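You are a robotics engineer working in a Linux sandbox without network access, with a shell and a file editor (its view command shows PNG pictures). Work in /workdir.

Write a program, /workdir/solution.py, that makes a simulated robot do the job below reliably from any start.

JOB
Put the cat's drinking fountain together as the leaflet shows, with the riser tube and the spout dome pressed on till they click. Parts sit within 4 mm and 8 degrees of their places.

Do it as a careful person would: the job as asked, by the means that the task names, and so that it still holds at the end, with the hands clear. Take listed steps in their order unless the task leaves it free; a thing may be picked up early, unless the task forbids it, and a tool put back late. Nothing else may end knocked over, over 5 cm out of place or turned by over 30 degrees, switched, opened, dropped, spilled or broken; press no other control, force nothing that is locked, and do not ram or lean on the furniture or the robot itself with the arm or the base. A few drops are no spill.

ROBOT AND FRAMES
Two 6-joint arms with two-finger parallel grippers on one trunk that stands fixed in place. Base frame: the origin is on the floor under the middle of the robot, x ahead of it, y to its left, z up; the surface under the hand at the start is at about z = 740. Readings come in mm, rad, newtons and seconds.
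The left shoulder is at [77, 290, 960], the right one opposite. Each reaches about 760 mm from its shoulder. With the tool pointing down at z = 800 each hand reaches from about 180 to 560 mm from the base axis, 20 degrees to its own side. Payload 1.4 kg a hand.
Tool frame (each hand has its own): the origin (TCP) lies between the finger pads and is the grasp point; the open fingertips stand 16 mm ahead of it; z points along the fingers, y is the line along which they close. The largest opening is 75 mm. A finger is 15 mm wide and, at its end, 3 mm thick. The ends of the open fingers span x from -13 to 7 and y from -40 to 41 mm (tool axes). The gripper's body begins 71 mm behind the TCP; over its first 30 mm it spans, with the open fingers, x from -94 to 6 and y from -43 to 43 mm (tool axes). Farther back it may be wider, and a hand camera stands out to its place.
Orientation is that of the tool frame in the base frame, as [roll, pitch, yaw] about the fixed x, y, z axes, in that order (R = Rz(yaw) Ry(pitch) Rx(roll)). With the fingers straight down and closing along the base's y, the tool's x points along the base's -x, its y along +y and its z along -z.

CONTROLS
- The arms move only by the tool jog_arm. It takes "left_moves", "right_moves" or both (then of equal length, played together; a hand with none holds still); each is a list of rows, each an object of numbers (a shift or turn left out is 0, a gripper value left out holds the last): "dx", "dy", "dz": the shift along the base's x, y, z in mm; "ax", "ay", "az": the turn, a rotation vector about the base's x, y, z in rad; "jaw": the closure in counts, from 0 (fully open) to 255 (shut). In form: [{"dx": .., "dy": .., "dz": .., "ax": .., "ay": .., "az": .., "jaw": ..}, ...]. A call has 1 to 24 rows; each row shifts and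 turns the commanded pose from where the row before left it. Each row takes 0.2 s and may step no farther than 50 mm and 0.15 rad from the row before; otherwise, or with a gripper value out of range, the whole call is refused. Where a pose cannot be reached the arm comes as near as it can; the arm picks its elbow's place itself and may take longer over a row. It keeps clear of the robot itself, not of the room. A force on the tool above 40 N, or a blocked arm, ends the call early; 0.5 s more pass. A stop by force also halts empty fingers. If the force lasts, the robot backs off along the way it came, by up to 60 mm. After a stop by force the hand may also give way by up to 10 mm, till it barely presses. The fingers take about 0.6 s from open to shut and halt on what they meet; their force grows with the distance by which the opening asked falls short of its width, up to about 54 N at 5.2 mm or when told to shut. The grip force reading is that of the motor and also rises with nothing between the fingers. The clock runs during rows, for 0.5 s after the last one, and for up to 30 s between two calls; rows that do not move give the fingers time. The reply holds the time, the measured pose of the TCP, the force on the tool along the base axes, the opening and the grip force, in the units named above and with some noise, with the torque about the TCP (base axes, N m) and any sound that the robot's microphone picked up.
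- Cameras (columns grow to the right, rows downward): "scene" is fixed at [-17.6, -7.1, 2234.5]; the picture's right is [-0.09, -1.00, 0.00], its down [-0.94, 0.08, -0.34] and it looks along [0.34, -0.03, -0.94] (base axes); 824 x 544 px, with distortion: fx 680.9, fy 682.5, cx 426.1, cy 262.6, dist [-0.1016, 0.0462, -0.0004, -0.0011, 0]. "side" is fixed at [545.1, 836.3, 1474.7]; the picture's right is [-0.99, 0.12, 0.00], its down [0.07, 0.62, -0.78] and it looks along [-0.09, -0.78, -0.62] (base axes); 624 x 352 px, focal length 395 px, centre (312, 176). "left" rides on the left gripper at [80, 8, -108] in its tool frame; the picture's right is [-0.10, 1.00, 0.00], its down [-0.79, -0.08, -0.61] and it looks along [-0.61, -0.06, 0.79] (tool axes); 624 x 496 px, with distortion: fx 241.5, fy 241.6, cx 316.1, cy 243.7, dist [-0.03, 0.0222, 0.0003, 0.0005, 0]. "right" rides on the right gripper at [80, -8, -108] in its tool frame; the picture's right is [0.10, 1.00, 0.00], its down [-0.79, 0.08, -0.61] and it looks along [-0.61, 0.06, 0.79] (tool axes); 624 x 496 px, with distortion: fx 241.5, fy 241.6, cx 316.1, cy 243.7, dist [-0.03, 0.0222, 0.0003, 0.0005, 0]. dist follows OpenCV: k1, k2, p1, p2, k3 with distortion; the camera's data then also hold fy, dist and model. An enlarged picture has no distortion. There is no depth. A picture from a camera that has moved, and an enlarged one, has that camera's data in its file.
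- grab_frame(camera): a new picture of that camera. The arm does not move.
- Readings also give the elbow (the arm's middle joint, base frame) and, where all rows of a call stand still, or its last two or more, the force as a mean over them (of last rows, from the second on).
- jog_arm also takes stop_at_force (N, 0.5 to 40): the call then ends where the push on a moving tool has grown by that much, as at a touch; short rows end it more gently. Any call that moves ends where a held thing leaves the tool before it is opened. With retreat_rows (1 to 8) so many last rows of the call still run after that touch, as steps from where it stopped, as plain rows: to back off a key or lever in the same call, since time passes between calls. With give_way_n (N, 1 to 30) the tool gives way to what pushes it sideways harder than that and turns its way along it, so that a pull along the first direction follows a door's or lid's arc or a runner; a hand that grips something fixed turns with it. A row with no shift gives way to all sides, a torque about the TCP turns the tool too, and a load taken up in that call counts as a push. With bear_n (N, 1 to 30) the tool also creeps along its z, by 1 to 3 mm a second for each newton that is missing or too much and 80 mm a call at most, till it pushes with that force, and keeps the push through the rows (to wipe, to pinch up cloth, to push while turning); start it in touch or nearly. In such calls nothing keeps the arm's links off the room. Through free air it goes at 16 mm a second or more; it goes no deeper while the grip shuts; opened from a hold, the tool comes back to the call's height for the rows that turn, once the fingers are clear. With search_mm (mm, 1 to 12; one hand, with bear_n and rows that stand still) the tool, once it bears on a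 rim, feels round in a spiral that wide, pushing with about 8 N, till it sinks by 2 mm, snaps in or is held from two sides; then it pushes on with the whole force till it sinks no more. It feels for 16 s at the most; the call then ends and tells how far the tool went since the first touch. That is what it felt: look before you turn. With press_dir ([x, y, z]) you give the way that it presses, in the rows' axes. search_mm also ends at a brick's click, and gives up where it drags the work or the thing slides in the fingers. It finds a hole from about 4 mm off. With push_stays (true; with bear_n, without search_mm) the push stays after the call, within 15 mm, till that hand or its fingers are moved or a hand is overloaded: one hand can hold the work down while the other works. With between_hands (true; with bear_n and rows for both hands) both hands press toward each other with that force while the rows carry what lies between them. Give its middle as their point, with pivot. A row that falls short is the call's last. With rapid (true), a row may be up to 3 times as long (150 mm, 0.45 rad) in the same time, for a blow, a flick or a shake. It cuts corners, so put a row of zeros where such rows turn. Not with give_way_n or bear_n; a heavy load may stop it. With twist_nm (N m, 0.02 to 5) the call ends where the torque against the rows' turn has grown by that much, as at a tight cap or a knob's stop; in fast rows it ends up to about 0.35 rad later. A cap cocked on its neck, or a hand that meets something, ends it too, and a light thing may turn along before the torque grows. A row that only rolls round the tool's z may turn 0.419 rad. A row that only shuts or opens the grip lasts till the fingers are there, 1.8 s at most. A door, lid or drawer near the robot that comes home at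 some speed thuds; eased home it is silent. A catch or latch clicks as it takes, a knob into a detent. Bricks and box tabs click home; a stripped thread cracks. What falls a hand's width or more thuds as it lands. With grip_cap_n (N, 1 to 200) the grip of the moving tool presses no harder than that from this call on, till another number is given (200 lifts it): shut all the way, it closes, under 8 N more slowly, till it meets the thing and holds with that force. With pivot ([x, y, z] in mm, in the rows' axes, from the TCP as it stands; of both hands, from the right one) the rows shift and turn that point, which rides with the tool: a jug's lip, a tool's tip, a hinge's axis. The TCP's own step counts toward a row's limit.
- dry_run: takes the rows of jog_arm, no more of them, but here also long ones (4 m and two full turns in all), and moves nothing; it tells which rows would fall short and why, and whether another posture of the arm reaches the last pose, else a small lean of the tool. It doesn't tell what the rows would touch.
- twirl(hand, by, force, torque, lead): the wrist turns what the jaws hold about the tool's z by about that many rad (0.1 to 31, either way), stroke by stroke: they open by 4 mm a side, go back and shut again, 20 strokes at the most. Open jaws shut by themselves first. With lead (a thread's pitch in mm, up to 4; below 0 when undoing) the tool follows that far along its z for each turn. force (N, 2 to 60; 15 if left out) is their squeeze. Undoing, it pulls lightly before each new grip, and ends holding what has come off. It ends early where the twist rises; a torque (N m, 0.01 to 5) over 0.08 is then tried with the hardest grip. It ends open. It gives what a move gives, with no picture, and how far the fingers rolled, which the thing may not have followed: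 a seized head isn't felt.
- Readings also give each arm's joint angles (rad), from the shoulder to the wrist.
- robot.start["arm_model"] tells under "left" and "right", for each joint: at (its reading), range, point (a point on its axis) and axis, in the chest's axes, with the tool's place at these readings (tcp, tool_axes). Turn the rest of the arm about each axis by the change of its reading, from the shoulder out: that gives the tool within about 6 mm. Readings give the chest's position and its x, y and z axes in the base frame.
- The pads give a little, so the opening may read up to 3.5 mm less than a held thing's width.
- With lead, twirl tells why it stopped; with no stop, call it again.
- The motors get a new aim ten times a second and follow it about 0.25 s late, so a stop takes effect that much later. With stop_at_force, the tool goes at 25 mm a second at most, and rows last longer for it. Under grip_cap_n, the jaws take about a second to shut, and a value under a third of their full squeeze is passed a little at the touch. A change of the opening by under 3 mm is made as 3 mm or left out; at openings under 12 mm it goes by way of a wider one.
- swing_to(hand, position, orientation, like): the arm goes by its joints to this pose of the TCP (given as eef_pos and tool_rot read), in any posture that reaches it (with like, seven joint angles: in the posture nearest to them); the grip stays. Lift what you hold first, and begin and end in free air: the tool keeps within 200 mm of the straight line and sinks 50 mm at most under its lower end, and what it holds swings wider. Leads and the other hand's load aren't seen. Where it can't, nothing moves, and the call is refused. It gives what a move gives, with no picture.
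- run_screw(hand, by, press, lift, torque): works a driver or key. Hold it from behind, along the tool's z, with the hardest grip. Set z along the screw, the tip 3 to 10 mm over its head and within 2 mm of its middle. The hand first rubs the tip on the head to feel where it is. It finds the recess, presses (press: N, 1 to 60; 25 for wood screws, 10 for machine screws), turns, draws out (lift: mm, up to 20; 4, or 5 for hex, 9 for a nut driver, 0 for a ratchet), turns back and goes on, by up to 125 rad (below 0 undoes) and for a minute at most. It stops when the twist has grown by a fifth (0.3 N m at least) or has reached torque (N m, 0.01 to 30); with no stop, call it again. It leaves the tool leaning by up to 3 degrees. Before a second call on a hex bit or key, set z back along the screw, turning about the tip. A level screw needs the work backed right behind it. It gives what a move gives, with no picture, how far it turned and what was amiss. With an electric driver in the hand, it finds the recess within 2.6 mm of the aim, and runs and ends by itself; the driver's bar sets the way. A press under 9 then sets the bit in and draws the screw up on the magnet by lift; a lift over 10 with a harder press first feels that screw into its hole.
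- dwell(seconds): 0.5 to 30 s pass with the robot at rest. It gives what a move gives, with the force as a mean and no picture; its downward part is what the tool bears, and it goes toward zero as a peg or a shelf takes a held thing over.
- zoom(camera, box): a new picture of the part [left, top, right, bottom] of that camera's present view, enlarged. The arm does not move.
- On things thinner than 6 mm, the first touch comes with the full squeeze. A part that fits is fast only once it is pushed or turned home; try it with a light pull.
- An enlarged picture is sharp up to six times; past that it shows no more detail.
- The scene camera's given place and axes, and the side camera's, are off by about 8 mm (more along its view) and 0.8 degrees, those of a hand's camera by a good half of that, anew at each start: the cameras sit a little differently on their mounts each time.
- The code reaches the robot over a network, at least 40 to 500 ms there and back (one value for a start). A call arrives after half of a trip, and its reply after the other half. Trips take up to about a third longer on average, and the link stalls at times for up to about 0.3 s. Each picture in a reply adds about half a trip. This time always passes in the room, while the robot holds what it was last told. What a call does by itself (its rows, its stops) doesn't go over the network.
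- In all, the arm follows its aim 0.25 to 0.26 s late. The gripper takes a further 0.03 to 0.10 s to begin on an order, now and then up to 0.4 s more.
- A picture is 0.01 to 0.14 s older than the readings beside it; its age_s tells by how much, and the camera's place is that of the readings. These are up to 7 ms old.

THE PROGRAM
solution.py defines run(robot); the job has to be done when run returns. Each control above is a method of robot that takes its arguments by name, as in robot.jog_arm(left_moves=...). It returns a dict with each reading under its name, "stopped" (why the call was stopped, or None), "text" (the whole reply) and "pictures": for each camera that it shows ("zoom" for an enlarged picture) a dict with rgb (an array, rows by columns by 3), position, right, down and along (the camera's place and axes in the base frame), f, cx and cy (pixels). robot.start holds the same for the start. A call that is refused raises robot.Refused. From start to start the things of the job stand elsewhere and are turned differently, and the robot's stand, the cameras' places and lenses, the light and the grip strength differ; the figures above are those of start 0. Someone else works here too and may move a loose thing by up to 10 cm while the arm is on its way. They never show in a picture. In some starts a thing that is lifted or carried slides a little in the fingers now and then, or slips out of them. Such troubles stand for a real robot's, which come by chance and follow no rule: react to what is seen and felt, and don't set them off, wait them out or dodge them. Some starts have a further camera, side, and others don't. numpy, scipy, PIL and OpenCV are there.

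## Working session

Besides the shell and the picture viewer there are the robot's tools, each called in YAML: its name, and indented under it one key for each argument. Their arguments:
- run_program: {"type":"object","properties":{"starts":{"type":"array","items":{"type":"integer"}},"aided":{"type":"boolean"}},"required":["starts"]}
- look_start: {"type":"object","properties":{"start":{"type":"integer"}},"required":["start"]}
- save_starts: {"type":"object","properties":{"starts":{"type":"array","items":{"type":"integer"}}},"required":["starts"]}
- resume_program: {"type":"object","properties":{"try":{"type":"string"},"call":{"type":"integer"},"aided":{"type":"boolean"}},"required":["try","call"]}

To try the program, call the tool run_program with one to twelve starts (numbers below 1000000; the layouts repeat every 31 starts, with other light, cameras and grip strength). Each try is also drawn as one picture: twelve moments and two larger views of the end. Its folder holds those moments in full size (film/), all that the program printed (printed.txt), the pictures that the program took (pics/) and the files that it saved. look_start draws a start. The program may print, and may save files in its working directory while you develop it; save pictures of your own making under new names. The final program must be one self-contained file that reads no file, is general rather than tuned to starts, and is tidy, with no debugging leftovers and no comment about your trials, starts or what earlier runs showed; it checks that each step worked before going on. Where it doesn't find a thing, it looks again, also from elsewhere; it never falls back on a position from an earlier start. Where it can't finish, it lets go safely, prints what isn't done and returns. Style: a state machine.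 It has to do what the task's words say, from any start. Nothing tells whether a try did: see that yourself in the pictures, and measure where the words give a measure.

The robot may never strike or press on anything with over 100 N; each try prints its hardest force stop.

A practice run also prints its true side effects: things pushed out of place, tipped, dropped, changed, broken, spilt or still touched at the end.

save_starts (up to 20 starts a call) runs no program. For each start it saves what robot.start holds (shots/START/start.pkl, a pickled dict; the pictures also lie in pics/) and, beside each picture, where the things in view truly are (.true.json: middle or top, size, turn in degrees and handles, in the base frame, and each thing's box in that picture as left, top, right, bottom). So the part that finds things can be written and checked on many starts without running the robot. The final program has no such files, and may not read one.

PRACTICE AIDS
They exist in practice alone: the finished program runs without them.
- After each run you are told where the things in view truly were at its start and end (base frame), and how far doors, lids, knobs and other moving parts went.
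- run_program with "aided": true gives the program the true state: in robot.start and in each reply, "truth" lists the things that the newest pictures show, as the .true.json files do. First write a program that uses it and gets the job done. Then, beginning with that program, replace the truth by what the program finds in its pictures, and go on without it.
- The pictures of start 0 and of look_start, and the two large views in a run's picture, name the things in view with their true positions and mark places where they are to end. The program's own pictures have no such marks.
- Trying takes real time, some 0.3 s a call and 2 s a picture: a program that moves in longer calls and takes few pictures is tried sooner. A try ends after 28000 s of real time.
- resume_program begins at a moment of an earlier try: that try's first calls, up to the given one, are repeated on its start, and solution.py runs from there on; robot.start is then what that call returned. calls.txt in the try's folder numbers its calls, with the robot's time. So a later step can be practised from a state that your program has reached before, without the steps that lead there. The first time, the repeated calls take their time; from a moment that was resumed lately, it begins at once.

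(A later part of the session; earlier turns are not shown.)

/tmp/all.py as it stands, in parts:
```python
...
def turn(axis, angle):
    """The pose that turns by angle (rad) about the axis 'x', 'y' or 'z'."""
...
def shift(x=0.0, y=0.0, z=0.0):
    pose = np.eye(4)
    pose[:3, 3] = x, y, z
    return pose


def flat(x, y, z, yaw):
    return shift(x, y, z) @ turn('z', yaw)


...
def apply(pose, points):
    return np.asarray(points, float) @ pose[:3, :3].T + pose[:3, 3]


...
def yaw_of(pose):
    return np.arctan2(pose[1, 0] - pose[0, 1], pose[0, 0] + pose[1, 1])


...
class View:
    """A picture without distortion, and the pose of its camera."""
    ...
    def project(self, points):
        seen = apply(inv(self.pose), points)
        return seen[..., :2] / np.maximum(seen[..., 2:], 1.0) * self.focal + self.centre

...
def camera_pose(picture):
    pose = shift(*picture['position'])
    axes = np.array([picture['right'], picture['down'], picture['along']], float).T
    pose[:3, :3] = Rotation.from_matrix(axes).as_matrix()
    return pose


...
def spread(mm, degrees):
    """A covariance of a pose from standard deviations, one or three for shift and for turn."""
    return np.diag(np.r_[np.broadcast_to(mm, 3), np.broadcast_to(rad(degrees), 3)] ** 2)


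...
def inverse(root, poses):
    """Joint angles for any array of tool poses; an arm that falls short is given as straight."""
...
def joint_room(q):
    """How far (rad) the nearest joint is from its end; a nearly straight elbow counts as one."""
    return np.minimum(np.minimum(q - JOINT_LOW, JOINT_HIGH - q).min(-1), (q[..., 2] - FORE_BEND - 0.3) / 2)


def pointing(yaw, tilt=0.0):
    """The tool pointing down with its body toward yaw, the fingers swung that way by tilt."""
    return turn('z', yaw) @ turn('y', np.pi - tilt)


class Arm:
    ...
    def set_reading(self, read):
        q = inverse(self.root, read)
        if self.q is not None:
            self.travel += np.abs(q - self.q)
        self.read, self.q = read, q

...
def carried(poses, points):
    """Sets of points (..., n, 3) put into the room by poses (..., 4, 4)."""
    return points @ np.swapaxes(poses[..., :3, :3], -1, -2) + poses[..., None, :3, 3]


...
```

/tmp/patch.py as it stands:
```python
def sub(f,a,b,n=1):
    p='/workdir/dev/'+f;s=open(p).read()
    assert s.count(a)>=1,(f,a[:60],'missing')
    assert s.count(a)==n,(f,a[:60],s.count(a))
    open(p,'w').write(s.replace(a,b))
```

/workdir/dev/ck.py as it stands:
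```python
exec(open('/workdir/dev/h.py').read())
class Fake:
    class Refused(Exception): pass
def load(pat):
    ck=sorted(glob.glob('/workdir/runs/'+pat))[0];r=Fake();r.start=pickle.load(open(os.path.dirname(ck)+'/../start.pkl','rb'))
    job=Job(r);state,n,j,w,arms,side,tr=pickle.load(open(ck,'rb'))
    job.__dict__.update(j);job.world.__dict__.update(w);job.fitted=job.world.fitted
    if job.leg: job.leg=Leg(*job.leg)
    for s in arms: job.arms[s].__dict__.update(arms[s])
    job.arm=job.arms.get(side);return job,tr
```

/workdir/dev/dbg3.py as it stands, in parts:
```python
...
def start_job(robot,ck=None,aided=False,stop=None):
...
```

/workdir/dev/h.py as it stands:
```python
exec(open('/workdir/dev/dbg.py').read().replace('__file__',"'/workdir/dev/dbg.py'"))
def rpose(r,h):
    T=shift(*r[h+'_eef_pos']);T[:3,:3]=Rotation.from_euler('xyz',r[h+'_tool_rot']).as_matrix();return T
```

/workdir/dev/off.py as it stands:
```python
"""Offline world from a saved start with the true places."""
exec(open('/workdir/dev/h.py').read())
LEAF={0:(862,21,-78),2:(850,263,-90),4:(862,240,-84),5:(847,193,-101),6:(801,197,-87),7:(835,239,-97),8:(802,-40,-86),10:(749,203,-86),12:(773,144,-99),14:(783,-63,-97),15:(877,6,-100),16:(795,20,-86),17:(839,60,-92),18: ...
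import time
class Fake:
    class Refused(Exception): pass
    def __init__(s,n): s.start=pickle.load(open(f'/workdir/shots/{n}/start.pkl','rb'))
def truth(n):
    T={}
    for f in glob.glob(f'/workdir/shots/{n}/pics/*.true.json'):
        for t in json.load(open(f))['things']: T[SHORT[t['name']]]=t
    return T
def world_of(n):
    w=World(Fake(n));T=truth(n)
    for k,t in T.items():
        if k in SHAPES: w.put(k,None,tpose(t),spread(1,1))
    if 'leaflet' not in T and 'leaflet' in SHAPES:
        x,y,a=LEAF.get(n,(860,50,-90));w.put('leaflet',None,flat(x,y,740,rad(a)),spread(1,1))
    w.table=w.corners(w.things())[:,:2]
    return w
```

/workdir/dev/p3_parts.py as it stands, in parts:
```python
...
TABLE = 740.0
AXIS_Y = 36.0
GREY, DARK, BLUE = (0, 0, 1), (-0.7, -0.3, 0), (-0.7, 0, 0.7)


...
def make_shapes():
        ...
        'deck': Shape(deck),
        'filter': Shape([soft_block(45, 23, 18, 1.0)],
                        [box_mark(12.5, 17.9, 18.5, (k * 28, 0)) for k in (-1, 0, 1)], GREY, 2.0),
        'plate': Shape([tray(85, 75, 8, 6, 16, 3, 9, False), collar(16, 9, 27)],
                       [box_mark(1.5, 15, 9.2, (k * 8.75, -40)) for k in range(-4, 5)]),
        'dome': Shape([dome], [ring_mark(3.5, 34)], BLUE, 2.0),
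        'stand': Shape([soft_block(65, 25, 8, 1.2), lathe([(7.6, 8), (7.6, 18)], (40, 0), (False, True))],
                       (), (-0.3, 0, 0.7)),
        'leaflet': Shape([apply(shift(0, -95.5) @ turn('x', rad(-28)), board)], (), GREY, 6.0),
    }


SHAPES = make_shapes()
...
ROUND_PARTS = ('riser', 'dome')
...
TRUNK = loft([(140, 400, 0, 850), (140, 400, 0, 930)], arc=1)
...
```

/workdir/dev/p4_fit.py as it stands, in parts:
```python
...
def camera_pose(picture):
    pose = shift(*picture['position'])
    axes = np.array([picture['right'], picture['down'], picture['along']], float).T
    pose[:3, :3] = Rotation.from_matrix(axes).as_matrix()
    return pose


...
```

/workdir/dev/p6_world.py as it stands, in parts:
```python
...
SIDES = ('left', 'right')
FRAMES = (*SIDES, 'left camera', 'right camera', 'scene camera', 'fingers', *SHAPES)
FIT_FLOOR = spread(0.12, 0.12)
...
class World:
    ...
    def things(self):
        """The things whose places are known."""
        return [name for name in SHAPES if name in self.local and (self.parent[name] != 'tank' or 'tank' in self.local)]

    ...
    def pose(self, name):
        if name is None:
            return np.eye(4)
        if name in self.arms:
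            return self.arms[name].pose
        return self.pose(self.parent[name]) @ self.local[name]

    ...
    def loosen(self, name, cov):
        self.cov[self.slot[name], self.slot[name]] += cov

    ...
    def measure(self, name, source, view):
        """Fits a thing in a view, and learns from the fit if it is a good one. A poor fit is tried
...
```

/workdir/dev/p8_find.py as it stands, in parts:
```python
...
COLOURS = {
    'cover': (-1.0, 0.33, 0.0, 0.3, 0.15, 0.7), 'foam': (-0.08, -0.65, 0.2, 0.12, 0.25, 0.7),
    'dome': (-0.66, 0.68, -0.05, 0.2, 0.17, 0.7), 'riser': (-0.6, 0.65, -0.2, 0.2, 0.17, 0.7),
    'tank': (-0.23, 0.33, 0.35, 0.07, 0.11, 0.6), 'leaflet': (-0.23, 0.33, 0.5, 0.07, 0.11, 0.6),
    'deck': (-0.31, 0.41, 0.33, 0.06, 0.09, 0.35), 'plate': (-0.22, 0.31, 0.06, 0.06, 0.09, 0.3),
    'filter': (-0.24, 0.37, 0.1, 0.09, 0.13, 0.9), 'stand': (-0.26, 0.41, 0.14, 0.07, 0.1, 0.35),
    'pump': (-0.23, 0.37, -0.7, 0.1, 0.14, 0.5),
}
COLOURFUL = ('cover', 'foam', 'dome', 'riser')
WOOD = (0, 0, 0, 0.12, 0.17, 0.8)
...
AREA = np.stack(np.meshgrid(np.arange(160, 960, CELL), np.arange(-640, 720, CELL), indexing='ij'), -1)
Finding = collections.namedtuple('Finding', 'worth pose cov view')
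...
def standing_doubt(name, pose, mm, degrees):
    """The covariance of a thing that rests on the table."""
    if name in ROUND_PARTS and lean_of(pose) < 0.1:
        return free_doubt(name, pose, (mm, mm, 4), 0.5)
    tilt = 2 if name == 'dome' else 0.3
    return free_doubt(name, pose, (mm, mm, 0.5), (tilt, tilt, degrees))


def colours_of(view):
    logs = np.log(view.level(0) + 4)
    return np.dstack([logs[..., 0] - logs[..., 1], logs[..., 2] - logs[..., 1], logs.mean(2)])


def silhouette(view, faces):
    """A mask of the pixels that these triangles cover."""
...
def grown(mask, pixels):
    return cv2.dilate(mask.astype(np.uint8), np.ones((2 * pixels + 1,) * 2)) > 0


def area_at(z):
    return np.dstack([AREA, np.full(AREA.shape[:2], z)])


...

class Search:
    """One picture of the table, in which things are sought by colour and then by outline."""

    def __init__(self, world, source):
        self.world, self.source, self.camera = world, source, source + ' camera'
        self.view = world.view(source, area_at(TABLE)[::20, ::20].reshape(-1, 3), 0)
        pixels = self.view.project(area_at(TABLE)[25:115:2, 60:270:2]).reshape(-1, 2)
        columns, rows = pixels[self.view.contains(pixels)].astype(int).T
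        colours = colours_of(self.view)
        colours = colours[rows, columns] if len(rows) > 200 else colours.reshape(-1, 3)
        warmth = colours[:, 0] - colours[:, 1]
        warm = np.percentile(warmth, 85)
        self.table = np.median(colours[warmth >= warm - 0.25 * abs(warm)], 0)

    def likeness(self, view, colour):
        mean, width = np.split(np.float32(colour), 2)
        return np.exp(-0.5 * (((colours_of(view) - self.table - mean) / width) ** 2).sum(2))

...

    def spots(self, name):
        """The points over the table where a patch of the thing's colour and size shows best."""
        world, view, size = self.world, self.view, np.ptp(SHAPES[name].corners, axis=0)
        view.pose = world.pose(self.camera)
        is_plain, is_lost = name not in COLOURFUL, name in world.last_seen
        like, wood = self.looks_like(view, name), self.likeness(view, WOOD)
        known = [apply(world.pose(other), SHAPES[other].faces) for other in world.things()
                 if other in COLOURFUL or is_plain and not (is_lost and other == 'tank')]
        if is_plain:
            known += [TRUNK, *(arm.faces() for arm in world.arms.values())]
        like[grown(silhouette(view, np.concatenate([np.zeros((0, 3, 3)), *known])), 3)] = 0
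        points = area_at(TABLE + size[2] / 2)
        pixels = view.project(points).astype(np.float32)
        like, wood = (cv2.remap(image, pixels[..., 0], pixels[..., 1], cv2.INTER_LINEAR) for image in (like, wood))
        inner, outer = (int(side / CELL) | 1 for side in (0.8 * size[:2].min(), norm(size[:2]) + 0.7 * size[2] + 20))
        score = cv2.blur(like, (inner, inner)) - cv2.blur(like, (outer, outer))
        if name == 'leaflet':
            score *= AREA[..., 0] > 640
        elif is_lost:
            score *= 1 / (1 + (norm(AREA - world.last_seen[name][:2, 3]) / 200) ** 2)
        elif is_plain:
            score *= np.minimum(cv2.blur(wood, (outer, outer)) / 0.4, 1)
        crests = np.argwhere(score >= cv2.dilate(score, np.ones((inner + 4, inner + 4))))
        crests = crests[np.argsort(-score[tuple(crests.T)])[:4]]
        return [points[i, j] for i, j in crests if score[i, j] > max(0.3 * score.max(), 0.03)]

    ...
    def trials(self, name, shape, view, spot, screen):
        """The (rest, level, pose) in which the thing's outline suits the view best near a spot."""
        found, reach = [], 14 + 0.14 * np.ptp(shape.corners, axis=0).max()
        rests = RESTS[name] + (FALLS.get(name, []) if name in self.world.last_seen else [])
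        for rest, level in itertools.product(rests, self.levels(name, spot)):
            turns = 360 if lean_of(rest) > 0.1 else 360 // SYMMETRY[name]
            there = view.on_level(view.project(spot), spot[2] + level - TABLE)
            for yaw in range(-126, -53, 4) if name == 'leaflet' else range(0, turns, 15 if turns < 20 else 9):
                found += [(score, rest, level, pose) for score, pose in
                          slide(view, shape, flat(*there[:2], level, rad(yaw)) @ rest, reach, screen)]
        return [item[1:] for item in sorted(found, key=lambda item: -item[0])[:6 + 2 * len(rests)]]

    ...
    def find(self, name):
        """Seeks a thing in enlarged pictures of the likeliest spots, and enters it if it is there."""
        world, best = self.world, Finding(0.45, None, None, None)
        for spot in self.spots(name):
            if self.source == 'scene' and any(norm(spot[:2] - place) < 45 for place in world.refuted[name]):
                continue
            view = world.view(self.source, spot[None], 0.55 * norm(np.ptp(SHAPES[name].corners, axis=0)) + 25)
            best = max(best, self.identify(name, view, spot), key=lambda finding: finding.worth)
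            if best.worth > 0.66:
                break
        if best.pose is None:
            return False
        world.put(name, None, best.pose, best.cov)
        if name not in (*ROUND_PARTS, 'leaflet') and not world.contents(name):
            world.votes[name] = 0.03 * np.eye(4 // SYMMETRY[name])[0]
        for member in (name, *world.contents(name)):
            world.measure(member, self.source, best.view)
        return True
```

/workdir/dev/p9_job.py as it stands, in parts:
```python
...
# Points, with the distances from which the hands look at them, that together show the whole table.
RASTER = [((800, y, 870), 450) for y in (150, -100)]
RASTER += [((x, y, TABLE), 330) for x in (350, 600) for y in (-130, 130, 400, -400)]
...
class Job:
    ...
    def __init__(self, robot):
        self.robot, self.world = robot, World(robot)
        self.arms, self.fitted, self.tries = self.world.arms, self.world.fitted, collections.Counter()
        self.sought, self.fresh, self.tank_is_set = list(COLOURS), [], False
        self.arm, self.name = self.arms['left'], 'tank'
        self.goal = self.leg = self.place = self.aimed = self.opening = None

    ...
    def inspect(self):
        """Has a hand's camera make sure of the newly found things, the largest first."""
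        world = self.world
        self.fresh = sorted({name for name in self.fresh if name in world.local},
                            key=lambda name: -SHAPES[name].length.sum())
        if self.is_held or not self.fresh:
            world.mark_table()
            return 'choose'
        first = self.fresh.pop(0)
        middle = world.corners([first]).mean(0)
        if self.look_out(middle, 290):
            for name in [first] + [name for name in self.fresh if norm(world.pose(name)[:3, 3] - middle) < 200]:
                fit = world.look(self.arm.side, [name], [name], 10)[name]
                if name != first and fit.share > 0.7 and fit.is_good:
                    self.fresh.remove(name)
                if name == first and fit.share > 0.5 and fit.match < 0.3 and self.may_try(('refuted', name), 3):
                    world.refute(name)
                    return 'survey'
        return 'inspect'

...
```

View /tmp/m.png

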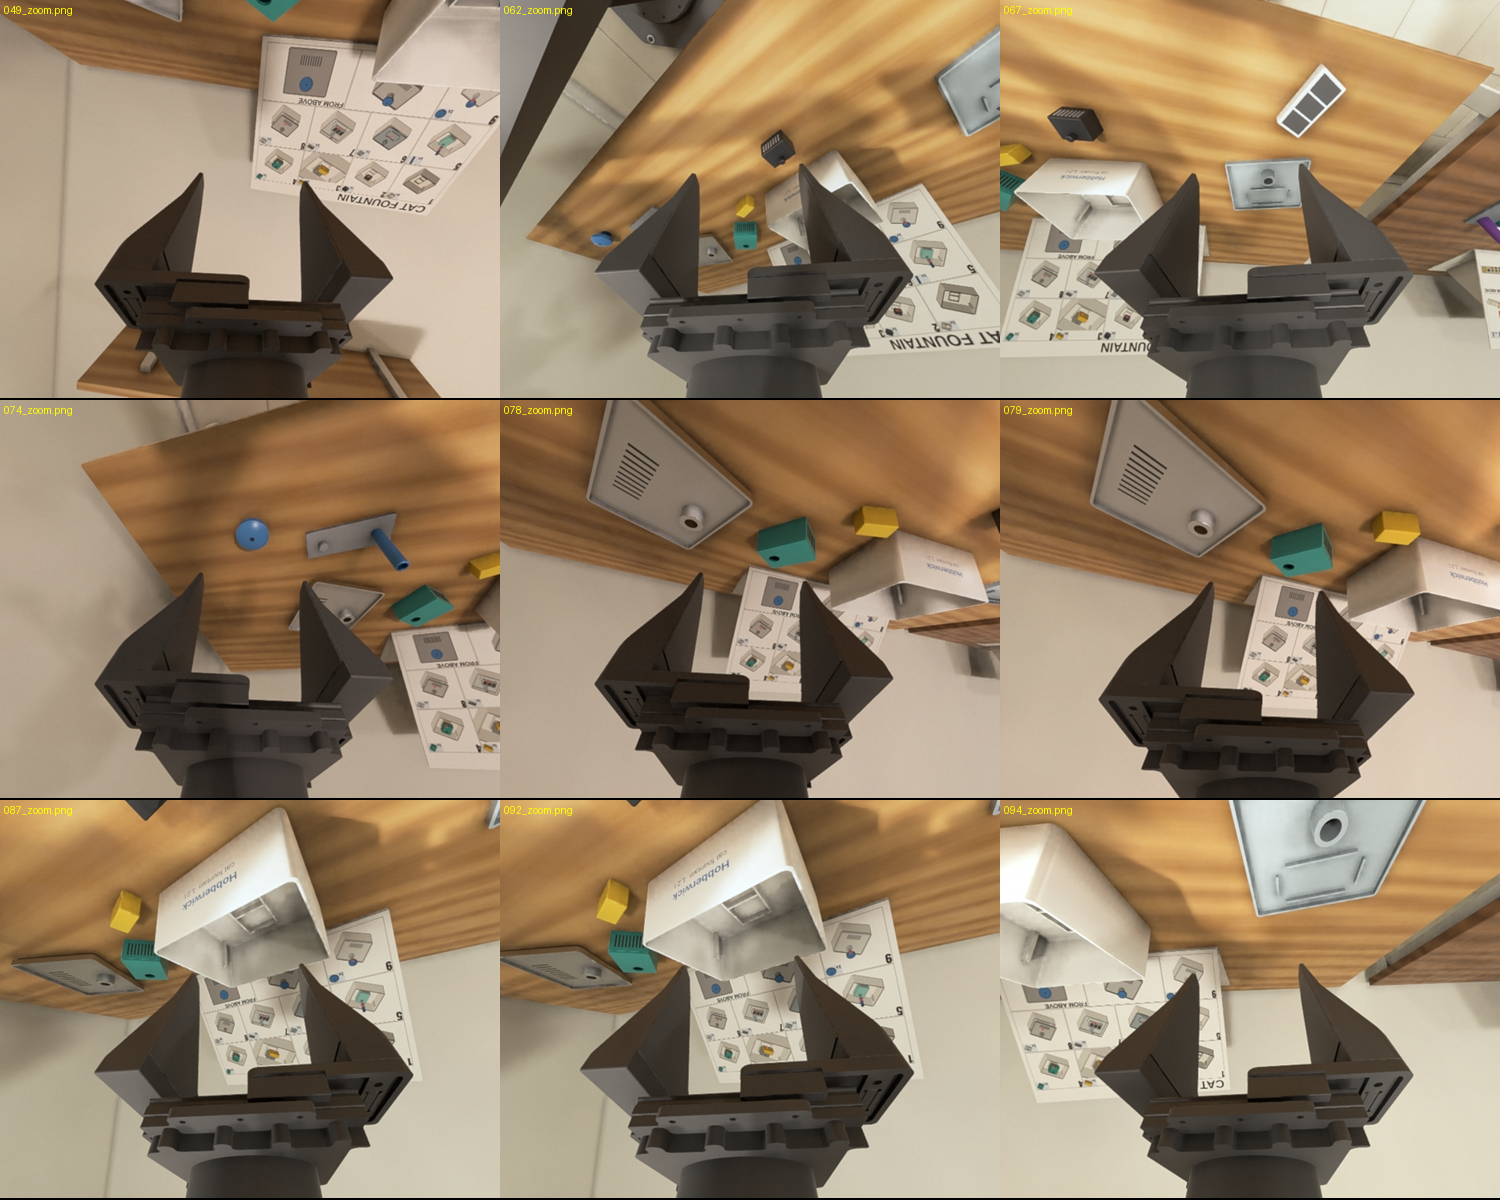

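```bash
cd /workdir/dev
cat > /tmp/e.py <<'E'
exec(open('/tmp/patch.py').read())
sub('p8_find.py',"""    'tank': (-0.23, 0.33, 0.35, 0.07, 0.11, 0.6), 'leaflet': (-0.23, 0.33, 0.5, 0.07, 0.11, 0.6),
    'deck': (-0.31, 0.41, 0.33, 0.06, 0.09, 0.35), 'plate': (-0.22, 0.31, 0.06, 0.06, 0.09, 0.3),
    'filter': (-0.24, 0.37, 0.1, 0.09, 0.13, 0.9), 'stand': (-0.26, 0.41, 0.14, 0.07, 0.1, 0.35),
    'pump': (-0.23, 0.37, -0.7, 0.1, 0.14, 0.5),
""","""    'tank': (-0.23, 0.33, 0.35, 0.07, 0.11, 0.6), 'deck': (-0.31, 0.41, 0.33, 0.06, 0.09, 0.35),
    'plate': (-0.22, 0.31, 0.06, 0.06, 0.09, 0.3), 'filter': (-0.24, 0.37, 0.1, 0.09, 0.13, 0.9),
    'stand': (-0.26, 0.41, 0.14, 0.07, 0.1, 0.35), 'pump': (-0.23, 0.37, -0.7, 0.1, 0.14, 0.5),
""")
sub('p8_find.py','''        if name == 'leaflet':
            score *= AREA[..., 0] > 640
        elif is_lost:''','''        if is_lost:''')
sub('p8_find.py',"range(-126, -53, 4) if name == 'leaflet' else range(0, turns","range(0, turns")
sub('p8_find.py','''        known = [apply(world.pose(other), SHAPES[other].faces) for other in world.things()
                 if other in COLOURFUL or is_plain and not (is_lost and other == 'tank')]
        if is_plain:
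            known += [TRUNK, *(arm.faces() for arm in world.arms.values())]
        like[grown(silhouette(view, np.concatenate([np.zeros((0, 3, 3)), *known])), 3)] = 0
''','''        alike = [other for other in world.things()
                 if other in (*COLOURFUL, 'leaflet') or is_plain and not (is_lost and other == 'tank')]
        like[self.covered(alike, is_plain)] = 0
''')
sub('p8_find.py','''        world, view, size = self.world, self.view, np.ptp(SHAPES[name].corners, axis=0)
        view.pose = world.pose(self.camera)
''','''        world, view, size = self.world, self.view, np.ptp(SHAPES[name].corners, axis=0)
''')
sub('p8_find.py','''    def spots(self, name):''','''    def covered(self, names, with_robot):
        """A mask of the pixels that these things take up."""
        faces = [apply(self.world.pose(name), SHAPES[name].faces) for name in names]
        faces += [TRUNK, *(arm.faces() for arm in self.world.arms.values())] * with_robot
        return grown(silhouette(self.view, np.concatenate([np.zeros((0, 3, 3)), *faces])), 3)

    def find_leaflet(self):
        """The leaflet is as pale as the wall: it is put where it covers most print and least else."""
        world, view = self.world, self.view
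        is_open, is_wood = ~self.covered(world.things(), True), self.likeness(view, WOOD) > 0.5
        ink = cv2.morphologyEx(colours_of(view)[..., 2], cv2.MORPH_BLACKHAT, np.ones((5, 5))) > 0.07
        is_print = cv2.blur(np.float32(ink & is_open & ~grown(is_wood, 2)), (21, 21)) > 0.03
        evidence = np.float32(is_open * np.where(is_print & ~is_wood, 1, -1))
        across, up = np.meshgrid(np.linspace(-227, 227, 14), np.linspace(-17, 317, 11))
        on_face = ((np.abs(across) < 210) & (np.abs(up - 150) < 150)).ravel()
        points = apply(LEAFLET_FACE, np.c_[across.ravel(), 0 * up.ravel(), up.ravel()])
        poses = np.array([flat(x, y, TABLE, rad(yaw)) for x in range(640, 960, 12) for y in range(-400, 500, 12)
                          for yaw in range(-110, -69, 5)])
        pixels = view.project(carried(poses, points)).astype(np.float32)
        seen = cv2.remap(evidence, pixels[..., 0], pixels[..., 1], cv2.INTER_LINEAR)
        face = seen[:, on_face].mean(1)
        best = (face - 0.7 * seen[:, ~on_face].mean(1)).argmax()
        if face[best] > 0.55:
            world.put('leaflet', None, poses[best], standing_doubt('leaflet', poses[best], 15, 4))
        return face[best] > 0.55

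    def spots(self, name):''')
sub('p8_find.py','''        world, best = self.world, Finding(0.45, None, None, None)
''','''        world, best = self.world, Finding(0.45, None, None, None)
        self.view.pose = world.pose(self.camera)
        if name == 'leaflet':
            return self.find_leaflet()
''')
sub('p8_find.py',"if name not in (*ROUND_PARTS, 'leaflet') and not","if name not in (*ROUND_PARTS, 'stand') and not")
sub('p3_parts.py',"apply(shift(0, -95.5) @ turn('x', rad(-28)), board)","apply(LEAFLET_FACE, board)")
sub('p3_parts.py',"AXIS_Y = 36.0\n","AXIS_Y = 36.0\nLEAFLET_FACE = shift(0, -95.5) @ turn('x', rad(-28))\n")
sub('p9_job.py',"list(COLOURS), [], False","[*COLOURS, 'leaflet'], [], False")
sub('p9_job.py',"((800, y, 870), 450)","((800, y, 900), 500)")
E
python /tmp/e.py
cat > /tmp/t3.py <<'E'
exec(open('/workdir/dev/ck.py').read())
LEAF={1:(782,123,-85),2:(864,258,-90),3:(726,-22,-90),4:(855,245,-84),11:(724,39,-90),13:(826,-67,-94)}
for n in map(int,sys.argv[1:]):
    job,tr=load('024_start%d/ck/*choose*'%n);w=job.world;t=tr.get('leaflet');print(n,t and (t['centre'],t['yaw']));k=0
    for f in sorted(glob.glob('/workdir/runs/024_start%d/pics/*zoom.json'%n)):
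        j=json.load(open(f))
        scene=j['position'][2]>2000
        if not(j['f']<243 or (scene and k==0 and j['f']<1100)): continue
        k+=1
        if k>4: break
        j['rgb']=np.array(Image.open(f[:-5]+'.png').convert('RGB'));w.local.pop('leaflet',None)
        for a in w.arms.values(): a.set_reading(shift(235,a.sign*385,1020)@pointing(a.sign*.5))
        src='scene'
        if not scene:
            src=min(SIDES,key=lambda s:-joint_room(inverse(w.arms[s].root,camera_pose(j)@inv(w.arms[s].mount))))
            L=open('/workdir/runs/024_start%d/log.txt'%n).read()
            src=[s for s in SIDES if ('IDENT %s leaflet'%s) in L][-1] if 0 else src
            a=w.arms[src];a.set_reading(camera_pose(j)@inv(a.mount));a.opening=75
        w.view=lambda source,points,margin:View(j,w.pose(src+' camera'))
        S=Search(w,src);t0=time.time() if 'time' in dir() else 0
        ok=S.find('leaflet');P=w.local.get('leaflet')
        print('   ',f[-13:],src,ok,'' if P is None else (P[:2,3],deg(yaw_of(P)).round()))
E
OMP_NUM_THREADS=1 python /tmp/t3.py 1 2 3 4 5 7 8 10 11 13 14 19
```

```text
1 ([782.0, 123.0, 873.0], -85.0)
    049_zoom.json right True (array([772.,  92.]), np.float64(-75.0))
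    057_zoom.json right False 
    062_zoom.json left False 
    067_zoom.json left False 
2 ([864.0, 258.0, 873.0], -90.0)
3 ([726.0, -22.0, 873.0], -90.0)
4 ([855.0, 245.0, 873.0], -84.0)
5 ([834.0, 194.0, 873.0], -100.0)
    047_zoom.json left True (array([844., 176.]), np.float64(-90.0))
    055_zoom.json right True (array([856., 224.]), np.float64(-90.0))
    061_zoom.json right False 
7 ([816.0, 112.0, 873.0], -97.0)
8 ([773.0, 27.0, 873.0], -86.0)
10 ([750.0, 189.0, 873.0], -86.0)
11 ([724.0, 39.0, 873.0], -90.0)
    013_zoom.json scene False 
    058_zoom.json right True (array([760.,  20.]), np.float64(-80.0))
    065_zoom.json right False 
    071_zoom.json left False 
13 ([826.0, -67.0, 873.0], -94.0)
    057_zoom.json right True (array([856., -40.]), np.float64(-100.0))
    062_zoom.json right False 
    068_zoom.json left False 
    075_zoom.json left False 
14 ([767.0, -66.0, 873.0], -97.0)
19 ([743.0, 57.0, 873.0], -94.0)
    048_zoom.json right True (array([760.,  56.]), np.float64(-95.0))
    055_zoom.json right False 
    061_zoom.json left False 
    065_zoom.json left False 
```

```bash
cd /workdir/dev
cat > /tmp/e.py <<'E'
exec(open('/tmp/patch.py').read())
sub('p8_find.py','''        pixels = self.view.project(area_at(TABLE)[25''','''        for name in largest_first(world.things()):
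            if source in SIDES and name not in FIXTURES:
                world.measure(name, source, self.view)
        self.view.pose = world.pose(self.camera)
        pixels = self.view.project(area_at(TABLE)[25''')
sub('p8_find.py','''class Search:''','''def largest_first(names):
    return sorted(names, key=lambda name: -SHAPES[name].length.sum())


class Search:''')
sub('p9_job.py','''sorted({name for name in self.fresh if name in world.local},
                            key=lambda name: -SHAPES[name].length.sum())''','''largest_first({name for name in self.fresh if name in world.local})''')
E
python /tmp/e.py; sed -i "s/(scene and k==0 and j\['f'\]<1100)/(scene and k==0)/; s/if k>4: break/if k>2: break/" /tmp/t3.py; OMP_NUM_THREADS=1 python /tmp/t3.py 1 2 3 4 5 7 8 10 11 13 14 19;cat /workdir/runs/024_start2/pics/013_zoom.json
```

```text
1 ([782.0, 123.0, 873.0], -85.0)
    049_zoom.json right True (array([760.,  92.]), np.float64(-75.0))
    057_zoom.json right False 
2 ([864.0, 258.0, 873.0], -90.0)
3 ([726.0, -22.0, 873.0], -90.0)
4 ([855.0, 245.0, 873.0], -84.0)
5 ([834.0, 194.0, 873.0], -100.0)
    047_zoom.json left True (array([832., 200.]), np.float64(-105.0))
    055_zoom.json right True (array([880., 224.]), np.float64(-80.0))
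7 ([816.0, 112.0, 873.0], -97.0)
8 ([773.0, 27.0, 873.0], -86.0)
10 ([750.0, 189.0, 873.0], -86.0)
11 ([724.0, 39.0, 873.0], -90.0)
    013_zoom.json scene False 
    058_zoom.json right True (array([760.,  20.]), np.float64(-80.0))
13 ([826.0, -67.0, 873.0], -94.0)
    057_zoom.json right True (array([880., -52.]), np.float64(-90.0))
    062_zoom.json right False 
14 ([767.0, -66.0, 873.0], -97.0)
19 ([743.0, 57.0, 873.0], -94.0)
    048_zoom.json right True (array([760.,  56.]), np.float64(-95.0))
    055_zoom.json right False 
{"position": [264.2, 0.3, 1915.0], "right": [0.6427, -0.7661, 0.0], "down": [-0.742, -0.6224, -0.2491], "along": [0.1908, 0.1601, -0.9685], "f": 3339.2, "cx": 415.0, "cy": 818.5, "age_s": 0.029}
```

```bash
cd /workdir/dev
cat > /tmp/e.py <<'E'
exec(open('/tmp/patch.py').read())
sub('p8_find.py',"""standing_doubt('leaflet', poses[best], 15, 4))
""","""standing_doubt('leaflet', poses[best], 20, 6))
            world.measure('leaflet', self.source, view)
""")
E
python /tmp/e.py
cat > /tmp/t4.py <<'E'
exec(open('/workdir/dev/off.py').read())
for n in map(int,sys.argv[1:]):
    w=world_of(n);w.local.pop('leaflet');pic=w.robot.start['pictures']['scene']
    for k in w.things(): w.loosen(k,spread(2,1))
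    w.view=lambda source,points,margin:View(pic,w.pose('scene camera'))
    S=Search(w,'scene')
    for k in ('tank','plate','deck'): w.measure(k,'scene',S.view)
    t0=time.time();ok=S.find('leaflet');P=w.local.get('leaflet')
    print(n,ok,'' if P is None else (P[:2,3],deg(yaw_of(P)).round()),LEAF.get(n),'%.1fs'%(time.time()-t0))
E
OMP_NUM_THREADS=1 python /tmp/t4.py $(seq 0 19);OMP_NUM_THREADS=1 python /tmp/t3.py 1 5 11 13 19
```

```text
0 True (array([863.81,  20.12]), np.float64(-79.0)) (862, 21, -78) 1.5s
1 False  None 1.2s
2 True (array([865.24, 258.6 ]), np.float64(-90.0)) (850, 263, -90) 1.7s
3 True (array([728.52, -26.18]), np.float64(-91.0)) None 2.0s
4 True (array([855.24, 244.49]), np.float64(-84.0)) (862, 240, -84) 1.8s
5 True (array([834.85, 193.07]), np.float64(-100.0)) (847, 193, -101) 1.5s
6 True (array([787.  , 197.99]), np.float64(-87.0)) (801, 197, -87) 1.7s
7 True (array([815.59, 109.41]), np.float64(-97.0)) (835, 239, -97) 1.2s
8 True (array([773.62,  26.82]), np.float64(-86.0)) (802, -40, -86) 1.6s
9 True (array([706.5 , 125.32]), np.float64(-90.0)) None 0.8s
10 True (array([749.76, 190.4 ]), np.float64(-86.0)) (749, 203, -86) 1.1s
11 False  None 1.6s
12 True (array([771.22, 160.33]), np.float64(-99.0)) (773, 144, -99) 0.9s
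13 False  None 0.7s
14 True (array([769.06, -65.89]), np.float64(-97.0)) (783, -63, -97) 1.7s
15 True (array([863.93,  15.99]), np.float64(-99.0)) (877, 6, -100) 1.8s
16 True (array([785.06,  94.53]), np.float64(-86.0)) (795, 20, -86) 1.9s
17 True (array([832.62,  61.52]), np.float64(-92.0)) (839, 60, -92) 1.3s
18 False  (714, -8, -81) 1.2s
19 False  None 1.2s
1 ([782.0, 123.0, 873.0], -85.0)
    049_zoom.json right True (array([783.18, 124.88]), np.float64(-85.0))
    057_zoom.json right False 
5 ([834.0, 194.0, 873.0], -100.0)
    047_zoom.json left True (array([832.4 , 186.67]), np.float64(-100.0))
    055_zoom.json right True (array([816.68, 208.5 ]), np.float64(-99.0))
11 ([724.0, 39.0, 873.0], -90.0)
    013_zoom.json scene False 
    058_zoom.json right True (array([736.53,  32.61]), np.float64(-90.0))
13 ([826.0, -67.0, 873.0], -94.0)
    057_zoom.json right True (array([880., -52.]), np.float64(-90.0))
    062_zoom.json right False 
19 ([743.0, 57.0, 873.0], -94.0)
    048_zoom.json right True (array([753.04,  49.34]), np.float64(-96.0))
    055_zoom.json right False 
```

```bash
cd /workdir; cat > solution.py <<'E'
for _f in('h','dbg2','dbg3'): exec(open('/workdir/dev/%s.py'%_f).read())
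def run(robot):
    start_job(robot)
E
```

```text
(no output)
```

run_program:
  starts: [0,4,6,9,13,15,18,19]
  aided: true

```text
start 0: the program ran to its end; ended at 784 s after 421 calls; force stops 0; side effects: none; picture: runs/025_start0/film.png
truly, at the start (base frame, mm): fountain tank middle [571.0, 75.0, 782.0], turned -133.0 degrees; fountain pump middle [385.0, 52.0, 763.0], turned 60.0 degrees; foam block middle [359.0, -130.0, 755.0], turned -108.0 degrees; pump cover middle [673.0, 316.0, 760.0], turned 105.0 degrees; filter deck middle [467.0, 330.0, 752.0], turned 12.0 degrees; carbon filter middle [382.0, 149.0, 749.0], turned -83.0 degrees; drinking plate middle [693.0, -399.0, 754.0], turned -159.0 degrees; riser tube middle [384.0, -246.0, 790.0], turned -86.0 degrees; spout dome middle [461.0, -131.0, 757.0], turned 174.0 degrees; drying stand middle [386.0, -286.0, 753.0], turned -86.0 degrees
truly, at the end (base frame, mm): fountain tank middle [434.0, -4.0, 782.0], turned 178.0 degrees; fountain pump middle [433.0, -31.0, 767.0], turned 178.0 degrees; foam block middle [389.0, -183.0, 755.0], turned 178.0 degrees; pump cover middle [673.0, 316.0, 760.0], turned 105.0 degrees; filter deck middle [467.0, 330.0, 752.0], turned 12.0 degrees; carbon filter middle [382.0, 149.0, 749.0], turned -83.0 degrees; drinking plate middle [693.0, -399.0, 754.0], turned -159.0 degrees; riser tube middle [384.0, -246.0, 790.0], turned -86.0 degrees; spout dome middle [461.0, -131.0, 757.0], turned 174.0 degrees; drying stand middle [386.0, -286.0, 753.0], turned -86.0 degrees
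foam: does not go in
foam: not where expected: foam
foam: stopped in row 9 (left hand): the arm was blocked (hand on something outside); the commanded pose is now the measured one
foam: no route
foam: not where expected: foam
foam: does not go in
foam: not where expected: foam
foam: not where expected: foam
foam: not where expected: foam
foam: not where expected: tank
foam: stopped in row 1 (left hand): the held thing left the tool; the commanded pose is now the measured one
foam: no route
foam: no route
foam: no route
Not fitted: foam, cover, riser, deck, filter, plate, dome
end 421 calls ['pump']

start 4: the program ran to its end; ended at 429 s after 193 calls; force stops 0; side effects: none; picture: runs/025_start4/film.png
truly, at the start (base frame, mm): fountain tank middle [469.0, 126.0, 782.0], turned -179.0 degrees; fountain pump middle [658.0, 232.0, 763.0], turned -137.0 degrees; foam block middle [614.0, 52.0, 755.0], turned 125.0 degrees; pump cover middle [541.0, 271.0, 760.0], turned -112.0 degrees; filter deck middle [472.0, 518.0, 752.0], turned 18.0 degrees; carbon filter middle [417.0, 277.0, 749.0], turned 65.0 degrees; drinking plate middle [671.0, -119.0, 754.0], turned 23.0 degrees; riser tube middle [431.0, -96.0, 790.0], turned -78.0 degrees; spout dome middle [499.0, -190.0, 760.0], turned -162.0 degrees; drying stand middle [440.0, -135.0, 753.0], turned -78.0 degrees
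truly, at the end (base frame, mm): fountain tank middle [474.0, 121.0, 782.0], turned 135.0 degrees; fountain pump middle [454.0, 102.0, 767.0], turned 135.0 degrees; foam block middle [614.0, 52.0, 755.0], turned 125.0 degrees; pump cover middle [541.0, 271.0, 760.0], turned -112.0 degrees; filter deck middle [472.0, 518.0, 752.0], turned 18.0 degrees; carbon filter middle [417.0, 277.0, 749.0], turned 65.0 degrees; drinking plate middle [671.0, -119.0, 754.0], turned 23.0 degrees; riser tube middle [431.0, -96.0, 790.0], turned -78.0 degrees; spout dome middle [499.0, -190.0, 760.0], turned -162.0 degrees; drying stand middle [440.0, -135.0, 753.0], turned -78.0 degrees
foam: hidden from the hand
foam: hidden from the hand
foam: hidden from the hand
foam: hidden from the hand
foam: hidden from the hand
foam: hidden from the hand
foam: hidden from the hand
foam: hidden from the hand
foam: hidden from the hand
foam: hidden from the hand
foam: hidden from the hand
foam: hidden from the hand
foam: hidden from the hand
foam: hidden from the hand
foam: no route
foam: no route
foam: no route
foam: no route
Not fitted: foam, cover, riser, deck, filter, plate, dome
end 193 calls ['pump']

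start 6: the program ran to its end; ended at 477 s after 289 calls; force stops 0; side effects: none; picture: runs/025_start6/film.png
truly, at the start (base frame, mm): fountain tank middle [408.0, 69.0, 782.0], turned 176.0 degrees; fountain pump middle [282.0, 197.0, 763.0], turned -6.0 degrees; foam block middle [416.0, 215.0, 755.0], turned -98.0 degrees; pump cover middle [337.0, 427.0, 760.0], turned 165.0 degrees; filter deck middle [531.0, 376.0, 752.0], turned 155.0 degrees; carbon filter middle [378.0, 571.0, 749.0], turned -174.0 degrees; drinking plate middle [619.0, -219.0, 754.0], turned 106.0 degrees; riser tube middle [412.0, -215.0, 790.0], turned -111.0 degrees; spout dome middle [309.0, -207.0, 757.0], turned 87.0 degrees; drying stand middle [398.0, -252.0, 753.0], turned -111.0 degrees
truly, at the end (base frame, mm): fountain tank middle [427.0, 23.0, 782.0], turned 135.0 degrees; fountain pump middle [407.0, 3.0, 767.0], turned 134.0 degrees; foam block middle [432.0, 27.0, 759.0], turned 135.0 degrees; pump cover middle [416.0, 13.0, 764.0], turned 135.0 degrees; filter deck middle [427.0, 23.0, 806.0], turned 135.0 degrees; carbon filter middle [448.0, 43.0, 806.0], turned 135.0 degrees; drinking plate middle [428.0, 23.0, 833.0], turned 134.0 degrees; riser tube middle [402.0, -2.0, 821.0], turned -141.0 degrees; spout dome middle [402.0, -2.0, 866.0], turned 102.0 degrees; drying stand middle [396.0, -253.0, 753.0], turned -109.0 degrees
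The fountain is put together.
end 289 calls ['pump', 'foam', 'cover', 'riser', 'deck', 'filter', 'plate', 'dome']

start 9: the program ran to its end; ended at 536 s after 285 calls; force stops 0; side effects: none; picture: runs/025_start9/film.png
truly, at the start (base frame, mm): fountain tank middle [465.0, 95.0, 782.0], turned -31.0 degrees; fountain pump middle [308.0, 273.0, 763.0], turned 126.0 degrees; foam block middle [232.0, -76.0, 755.0], turned 75.0 degrees; pump cover middle [442.0, 263.0, 760.0], turned 5.0 degrees; filter deck middle [354.0, 409.0, 752.0], turned -96.0 degrees; carbon filter middle [247.0, 141.0, 749.0], turned -148.0 degrees; drinking plate middle [496.0, -133.0, 754.0], turned -176.0 degrees; riser tube middle [234.0, -205.0, 790.0], turned -70.0 degrees; spout dome middle [342.0, -237.0, 757.0], turned -159.0 degrees; drying stand middle [247.0, -242.0, 753.0], turned -70.0 degrees; leaflet middle [705.0, 126.0, 873.0], turned -90.0 degrees
truly, at the end (base frame, mm): fountain tank middle [387.0, 46.0, 782.0], turned 106.0 degrees; fountain pump middle [360.0, 38.0, 767.0], turned 106.0 degrees; foam block middle [214.0, -358.0, 751.0], turned 52.0 degrees; pump cover middle [442.0, 263.0, 760.0], turned 5.0 degrees; filter deck middle [354.0, 409.0, 752.0], turned -96.0 degrees; carbon filter middle [247.0, 141.0, 749.0], turned -148.0 degrees; drinking plate middle [496.0, -133.0, 754.0], turned -176.0 degrees; riser tube middle [234.0, -205.0, 790.0], turned -70.0 degrees; spout dome middle [342.0, -237.0, 757.0], turned -159.0 degrees; drying stand middle [247.0, -242.0, 753.0], turned -70.0 degrees
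foam: not where expected: foam
foam: not where expected: foam
foam: not seen in its place
foam: not where expected: tank, foam
foam: no route
foam: no route
foam: no route
foam: no route
Not fitted: foam, cover, riser, deck, filter, plate, dome
end 285 calls ['pump']

start 13: the program ran to its end; ended at 831 s after 402 calls; force stops 0; side effects: none; picture: runs/025_start13/film.png
truly, at the start (base frame, mm): fountain tank middle [521.0, -35.0, 782.0], turned 11.0 degrees; fountain pump middle [349.0, 131.0, 763.0], turned 89.0 degrees; foam block middle [443.0, -165.0, 755.0], turned 89.0 degrees; pump cover middle [642.0, 207.0, 760.0], turned -121.0 degrees; filter deck middle [449.0, 291.0, 752.0], turned -3.0 degrees; carbon filter middle [364.0, -129.0, 749.0], turned -108.0 degrees; drinking plate middle [542.0, -331.0, 754.0], turned 5.0 degrees; riser tube middle [369.0, -296.0, 790.0], turned -96.0 degrees; spout dome middle [477.0, -457.0, 757.0], turned -89.0 degrees; drying stand middle [365.0, -336.0, 753.0], turned -96.0 degrees
truly, at the end (base frame, mm): fountain tank middle [447.0, 52.0, 782.0], turned 150.0 degrees; fountain pump middle [433.0, 27.0, 767.0], turned 150.0 degrees; foam block middle [451.0, 57.0, 764.0], turned -30.0 degrees; pump cover middle [642.0, 207.0, 760.0], turned -121.0 degrees; filter deck middle [449.0, 291.0, 752.0], turned -3.0 degrees; carbon filter middle [336.0, -206.0, 749.0], turned -122.0 degrees; drinking plate middle [542.0, -331.0, 754.0], turned 5.0 degrees; riser tube middle [369.0, -296.0, 790.0], turned -96.0 degrees; spout dome middle [477.0, -457.0, 757.0], turned -89.0 degrees; drying stand middle [365.0, -336.0, 753.0], turned -96.0 degrees
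foam: the arm fell short
foam: not where expected: tank
foam: does not go in
foam: not where expected: foam
foam: hidden from the hand
foam: not where expected: foam
foam: not where expected: foam
foam: no route
tank: not where expected: foam
foam: not where expected: foam
foam: hidden from the hand
foam: no route
foam: no route
foam: no route
Not fitted: foam, cover, riser, deck, filter, plate, dome
end 402 calls ['pump']

start 15: the program ran to its end; ended at 916 s after 462 calls; force stops 1, the hardest at 40 N; side effects: none; picture: runs/025_start15/film.png
truly, at the start (base frame, mm): fountain tank middle [506.0, -109.0, 782.0], turned -164.0 degrees; fountain pump middle [680.0, -61.0, 763.0], turned -146.0 degrees; foam block middle [431.0, 28.0, 755.0], turned -50.0 degrees; pump cover middle [410.0, 187.0, 760.0], turned -115.0 degrees; filter deck middle [582.0, 152.0, 752.0], turned 174.0 degrees; carbon filter middle [454.0, 339.0, 749.0], turned -23.0 degrees; drinking plate middle [582.0, -426.0, 754.0], turned -19.0 degrees; riser tube middle [381.0, -302.0, 790.0], turned -72.0 degrees; spout dome middle [411.0, -466.0, 757.0], turned -58.0 degrees; drying stand middle [393.0, -340.0, 753.0], turned -72.0 degrees
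truly, at the end (base frame, mm): fountain tank middle [458.0, -126.0, 782.0], turned -164.0 degrees; fountain pump middle [465.0, -153.0, 767.0], turned -165.0 degrees; foam block middle [457.0, -121.0, 759.0], turned -164.0 degrees; pump cover middle [462.0, -141.0, 764.0], turned -164.0 degrees; filter deck middle [457.0, -126.0, 806.0], turned -164.0 degrees; carbon filter middle [450.0, -100.0, 806.0], turned -164.0 degrees; drinking plate middle [458.0, -126.0, 833.0], turned -163.0 degrees; spout dome middle [467.0, -161.0, 866.0], turned -102.0 degrees; drying stand middle [391.0, -339.0, 753.0], turned -71.0 degrees
pump: the fingers met something
foam: not where expected: foam
foam: not seen in its place
foam: stopped in row 5 (right hand): the force on the tool passed its limit at 40 N (the readings are from after the stop); the commanded pose is now the measured one
filter: not where expected: tank
plate: the fingers met something
dome: not where expected: dome
The fountain is put together.
end 462 calls ['pump', 'foam', 'cover', 'riser', 'deck', 'filter', 'plate', 'dome']

start 18: the program ran to its end; ended at 922 s after 467 calls; force stops 0; side effects: none; picture: runs/025_start18/film.png
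truly, at the start (base frame, mm): fountain tank middle [418.0, 46.0, 782.0], turned -6.0 degrees; fountain pump middle [263.0, 89.0, 763.0], turned 64.0 degrees; foam block middle [401.0, 217.0, 755.0], turned -34.0 degrees; pump cover middle [507.0, 228.0, 760.0], turned -149.0 degrees; filter deck middle [420.0, 402.0, 752.0], turned -125.0 degrees; carbon filter middle [256.0, 244.0, 749.0], turned -164.0 degrees; drinking plate middle [450.0, -341.0, 754.0], turned -62.0 degrees; riser tube middle [256.0, -257.0, 790.0], turned -114.0 degrees; spout dome middle [414.0, -118.0, 757.0], turned 105.0 degrees; drying stand middle [240.0, -294.0, 753.0], turned -114.0 degrees
truly, at the end (base frame, mm): fountain tank middle [403.0, 25.0, 782.0], turned -150.0 degrees; fountain pump middle [418.0, 0.0, 767.0], turned -150.0 degrees; foam block middle [401.0, 29.0, 759.0], turned -150.0 degrees; pump cover middle [411.0, 12.0, 764.0], turned -150.0 degrees; filter deck middle [404.0, 23.0, 806.0], turned -150.0 degrees; carbon filter middle [391.0, 47.0, 806.0], turned 30.0 degrees; drinking plate middle [403.0, 23.0, 833.0], turned -150.0 degrees; riser tube middle [422.0, -7.0, 821.0], turned -137.0 degrees; spout dome middle [323.0, -63.0, 765.0], turned -46.0 degrees; drying stand middle [240.0, -293.0, 753.0], turned -114.0 degrees
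riser: stopped in row 6 (right hand): the held thing left the tool; the commanded pose is now the measured one
dome: stopped in row 24 (right hand): the held thing left the tool; the commanded pose is now the measured one
Not fitted: dome
end 467 calls ['pump', 'foam', 'cover', 'riser', 'deck', 'filter', 'plate']

start 19: the program ran to its end; ended at 429 s after 218 calls; force stops 0; side effects: cat foam is still touched; picture: runs/025_start19/film.png
truly, at the start (base frame, mm): fountain tank middle [459.0, 16.0, 782.0], turned 4.0 degrees; fountain pump middle [321.0, 228.0, 763.0], turned -158.0 degrees; foam block middle [388.0, 145.0, 755.0], turned -98.0 degrees; pump cover middle [279.0, -20.0, 760.0], turned -93.0 degrees; filter deck middle [516.0, 202.0, 752.0], turned 171.0 degrees; carbon filter middle [369.0, 453.0, 749.0], turned -77.0 degrees; drinking plate middle [490.0, -230.0, 754.0], turned -19.0 degrees; riser tube middle [305.0, -225.0, 790.0], turned -127.0 degrees; spout dome middle [265.0, -313.0, 765.0], turned -107.0 degrees; drying stand middle [281.0, -257.0, 753.0], turned -127.0 degrees
truly, at the end (base frame, mm): fountain tank middle [413.0, 18.0, 782.0], turned 90.0 degrees; fountain pump middle [382.0, 19.0, 771.0], turned 90.0 degrees; foam block middle [200.0, 147.0, 756.0], turned -127.0 degrees; pump cover middle [279.0, -20.0, 760.0], turned -93.0 degrees; filter deck middle [516.0, 202.0, 752.0], turned 171.0 degrees; carbon filter middle [369.0, 453.0, 749.0], turned -77.0 degrees; drinking plate middle [490.0, -230.0, 754.0], turned -19.0 degrees; riser tube middle [305.0, -225.0, 790.0], turned -127.0 degrees; spout dome middle [265.0, -313.0, 765.0], turned -107.0 degrees; drying stand middle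 [281.0, -257.0, 753.0], turned -127.0 degrees
tank: not where expected: tank
foam: the arm fell short
foam: not where expected: foam
foam: the arm fell short
foam: no clear way
foam: no clear way
foam: no clear way
foam: no clear way
foam: no clear way
foam: no clear way
foam: no clear way
foam: no clear way
foam: no clear way
foam: no clear way
foam: no clear way
foam: no clear way
foam: no clear way
foam: no clear way
foam: no clear way
foam: no clear way
foam: no clear way
foam: no clear way
foam: no clear way
foam: no clear way
foam: no clear way
foam: no clear way
foam: no clear way
foam: no clear way
foam: no clear way
foam: no clear way
foam: no clear way
Not fitted: foam, cover, riser, deck, filter, plate, dome
end 218 calls ['pump']
```

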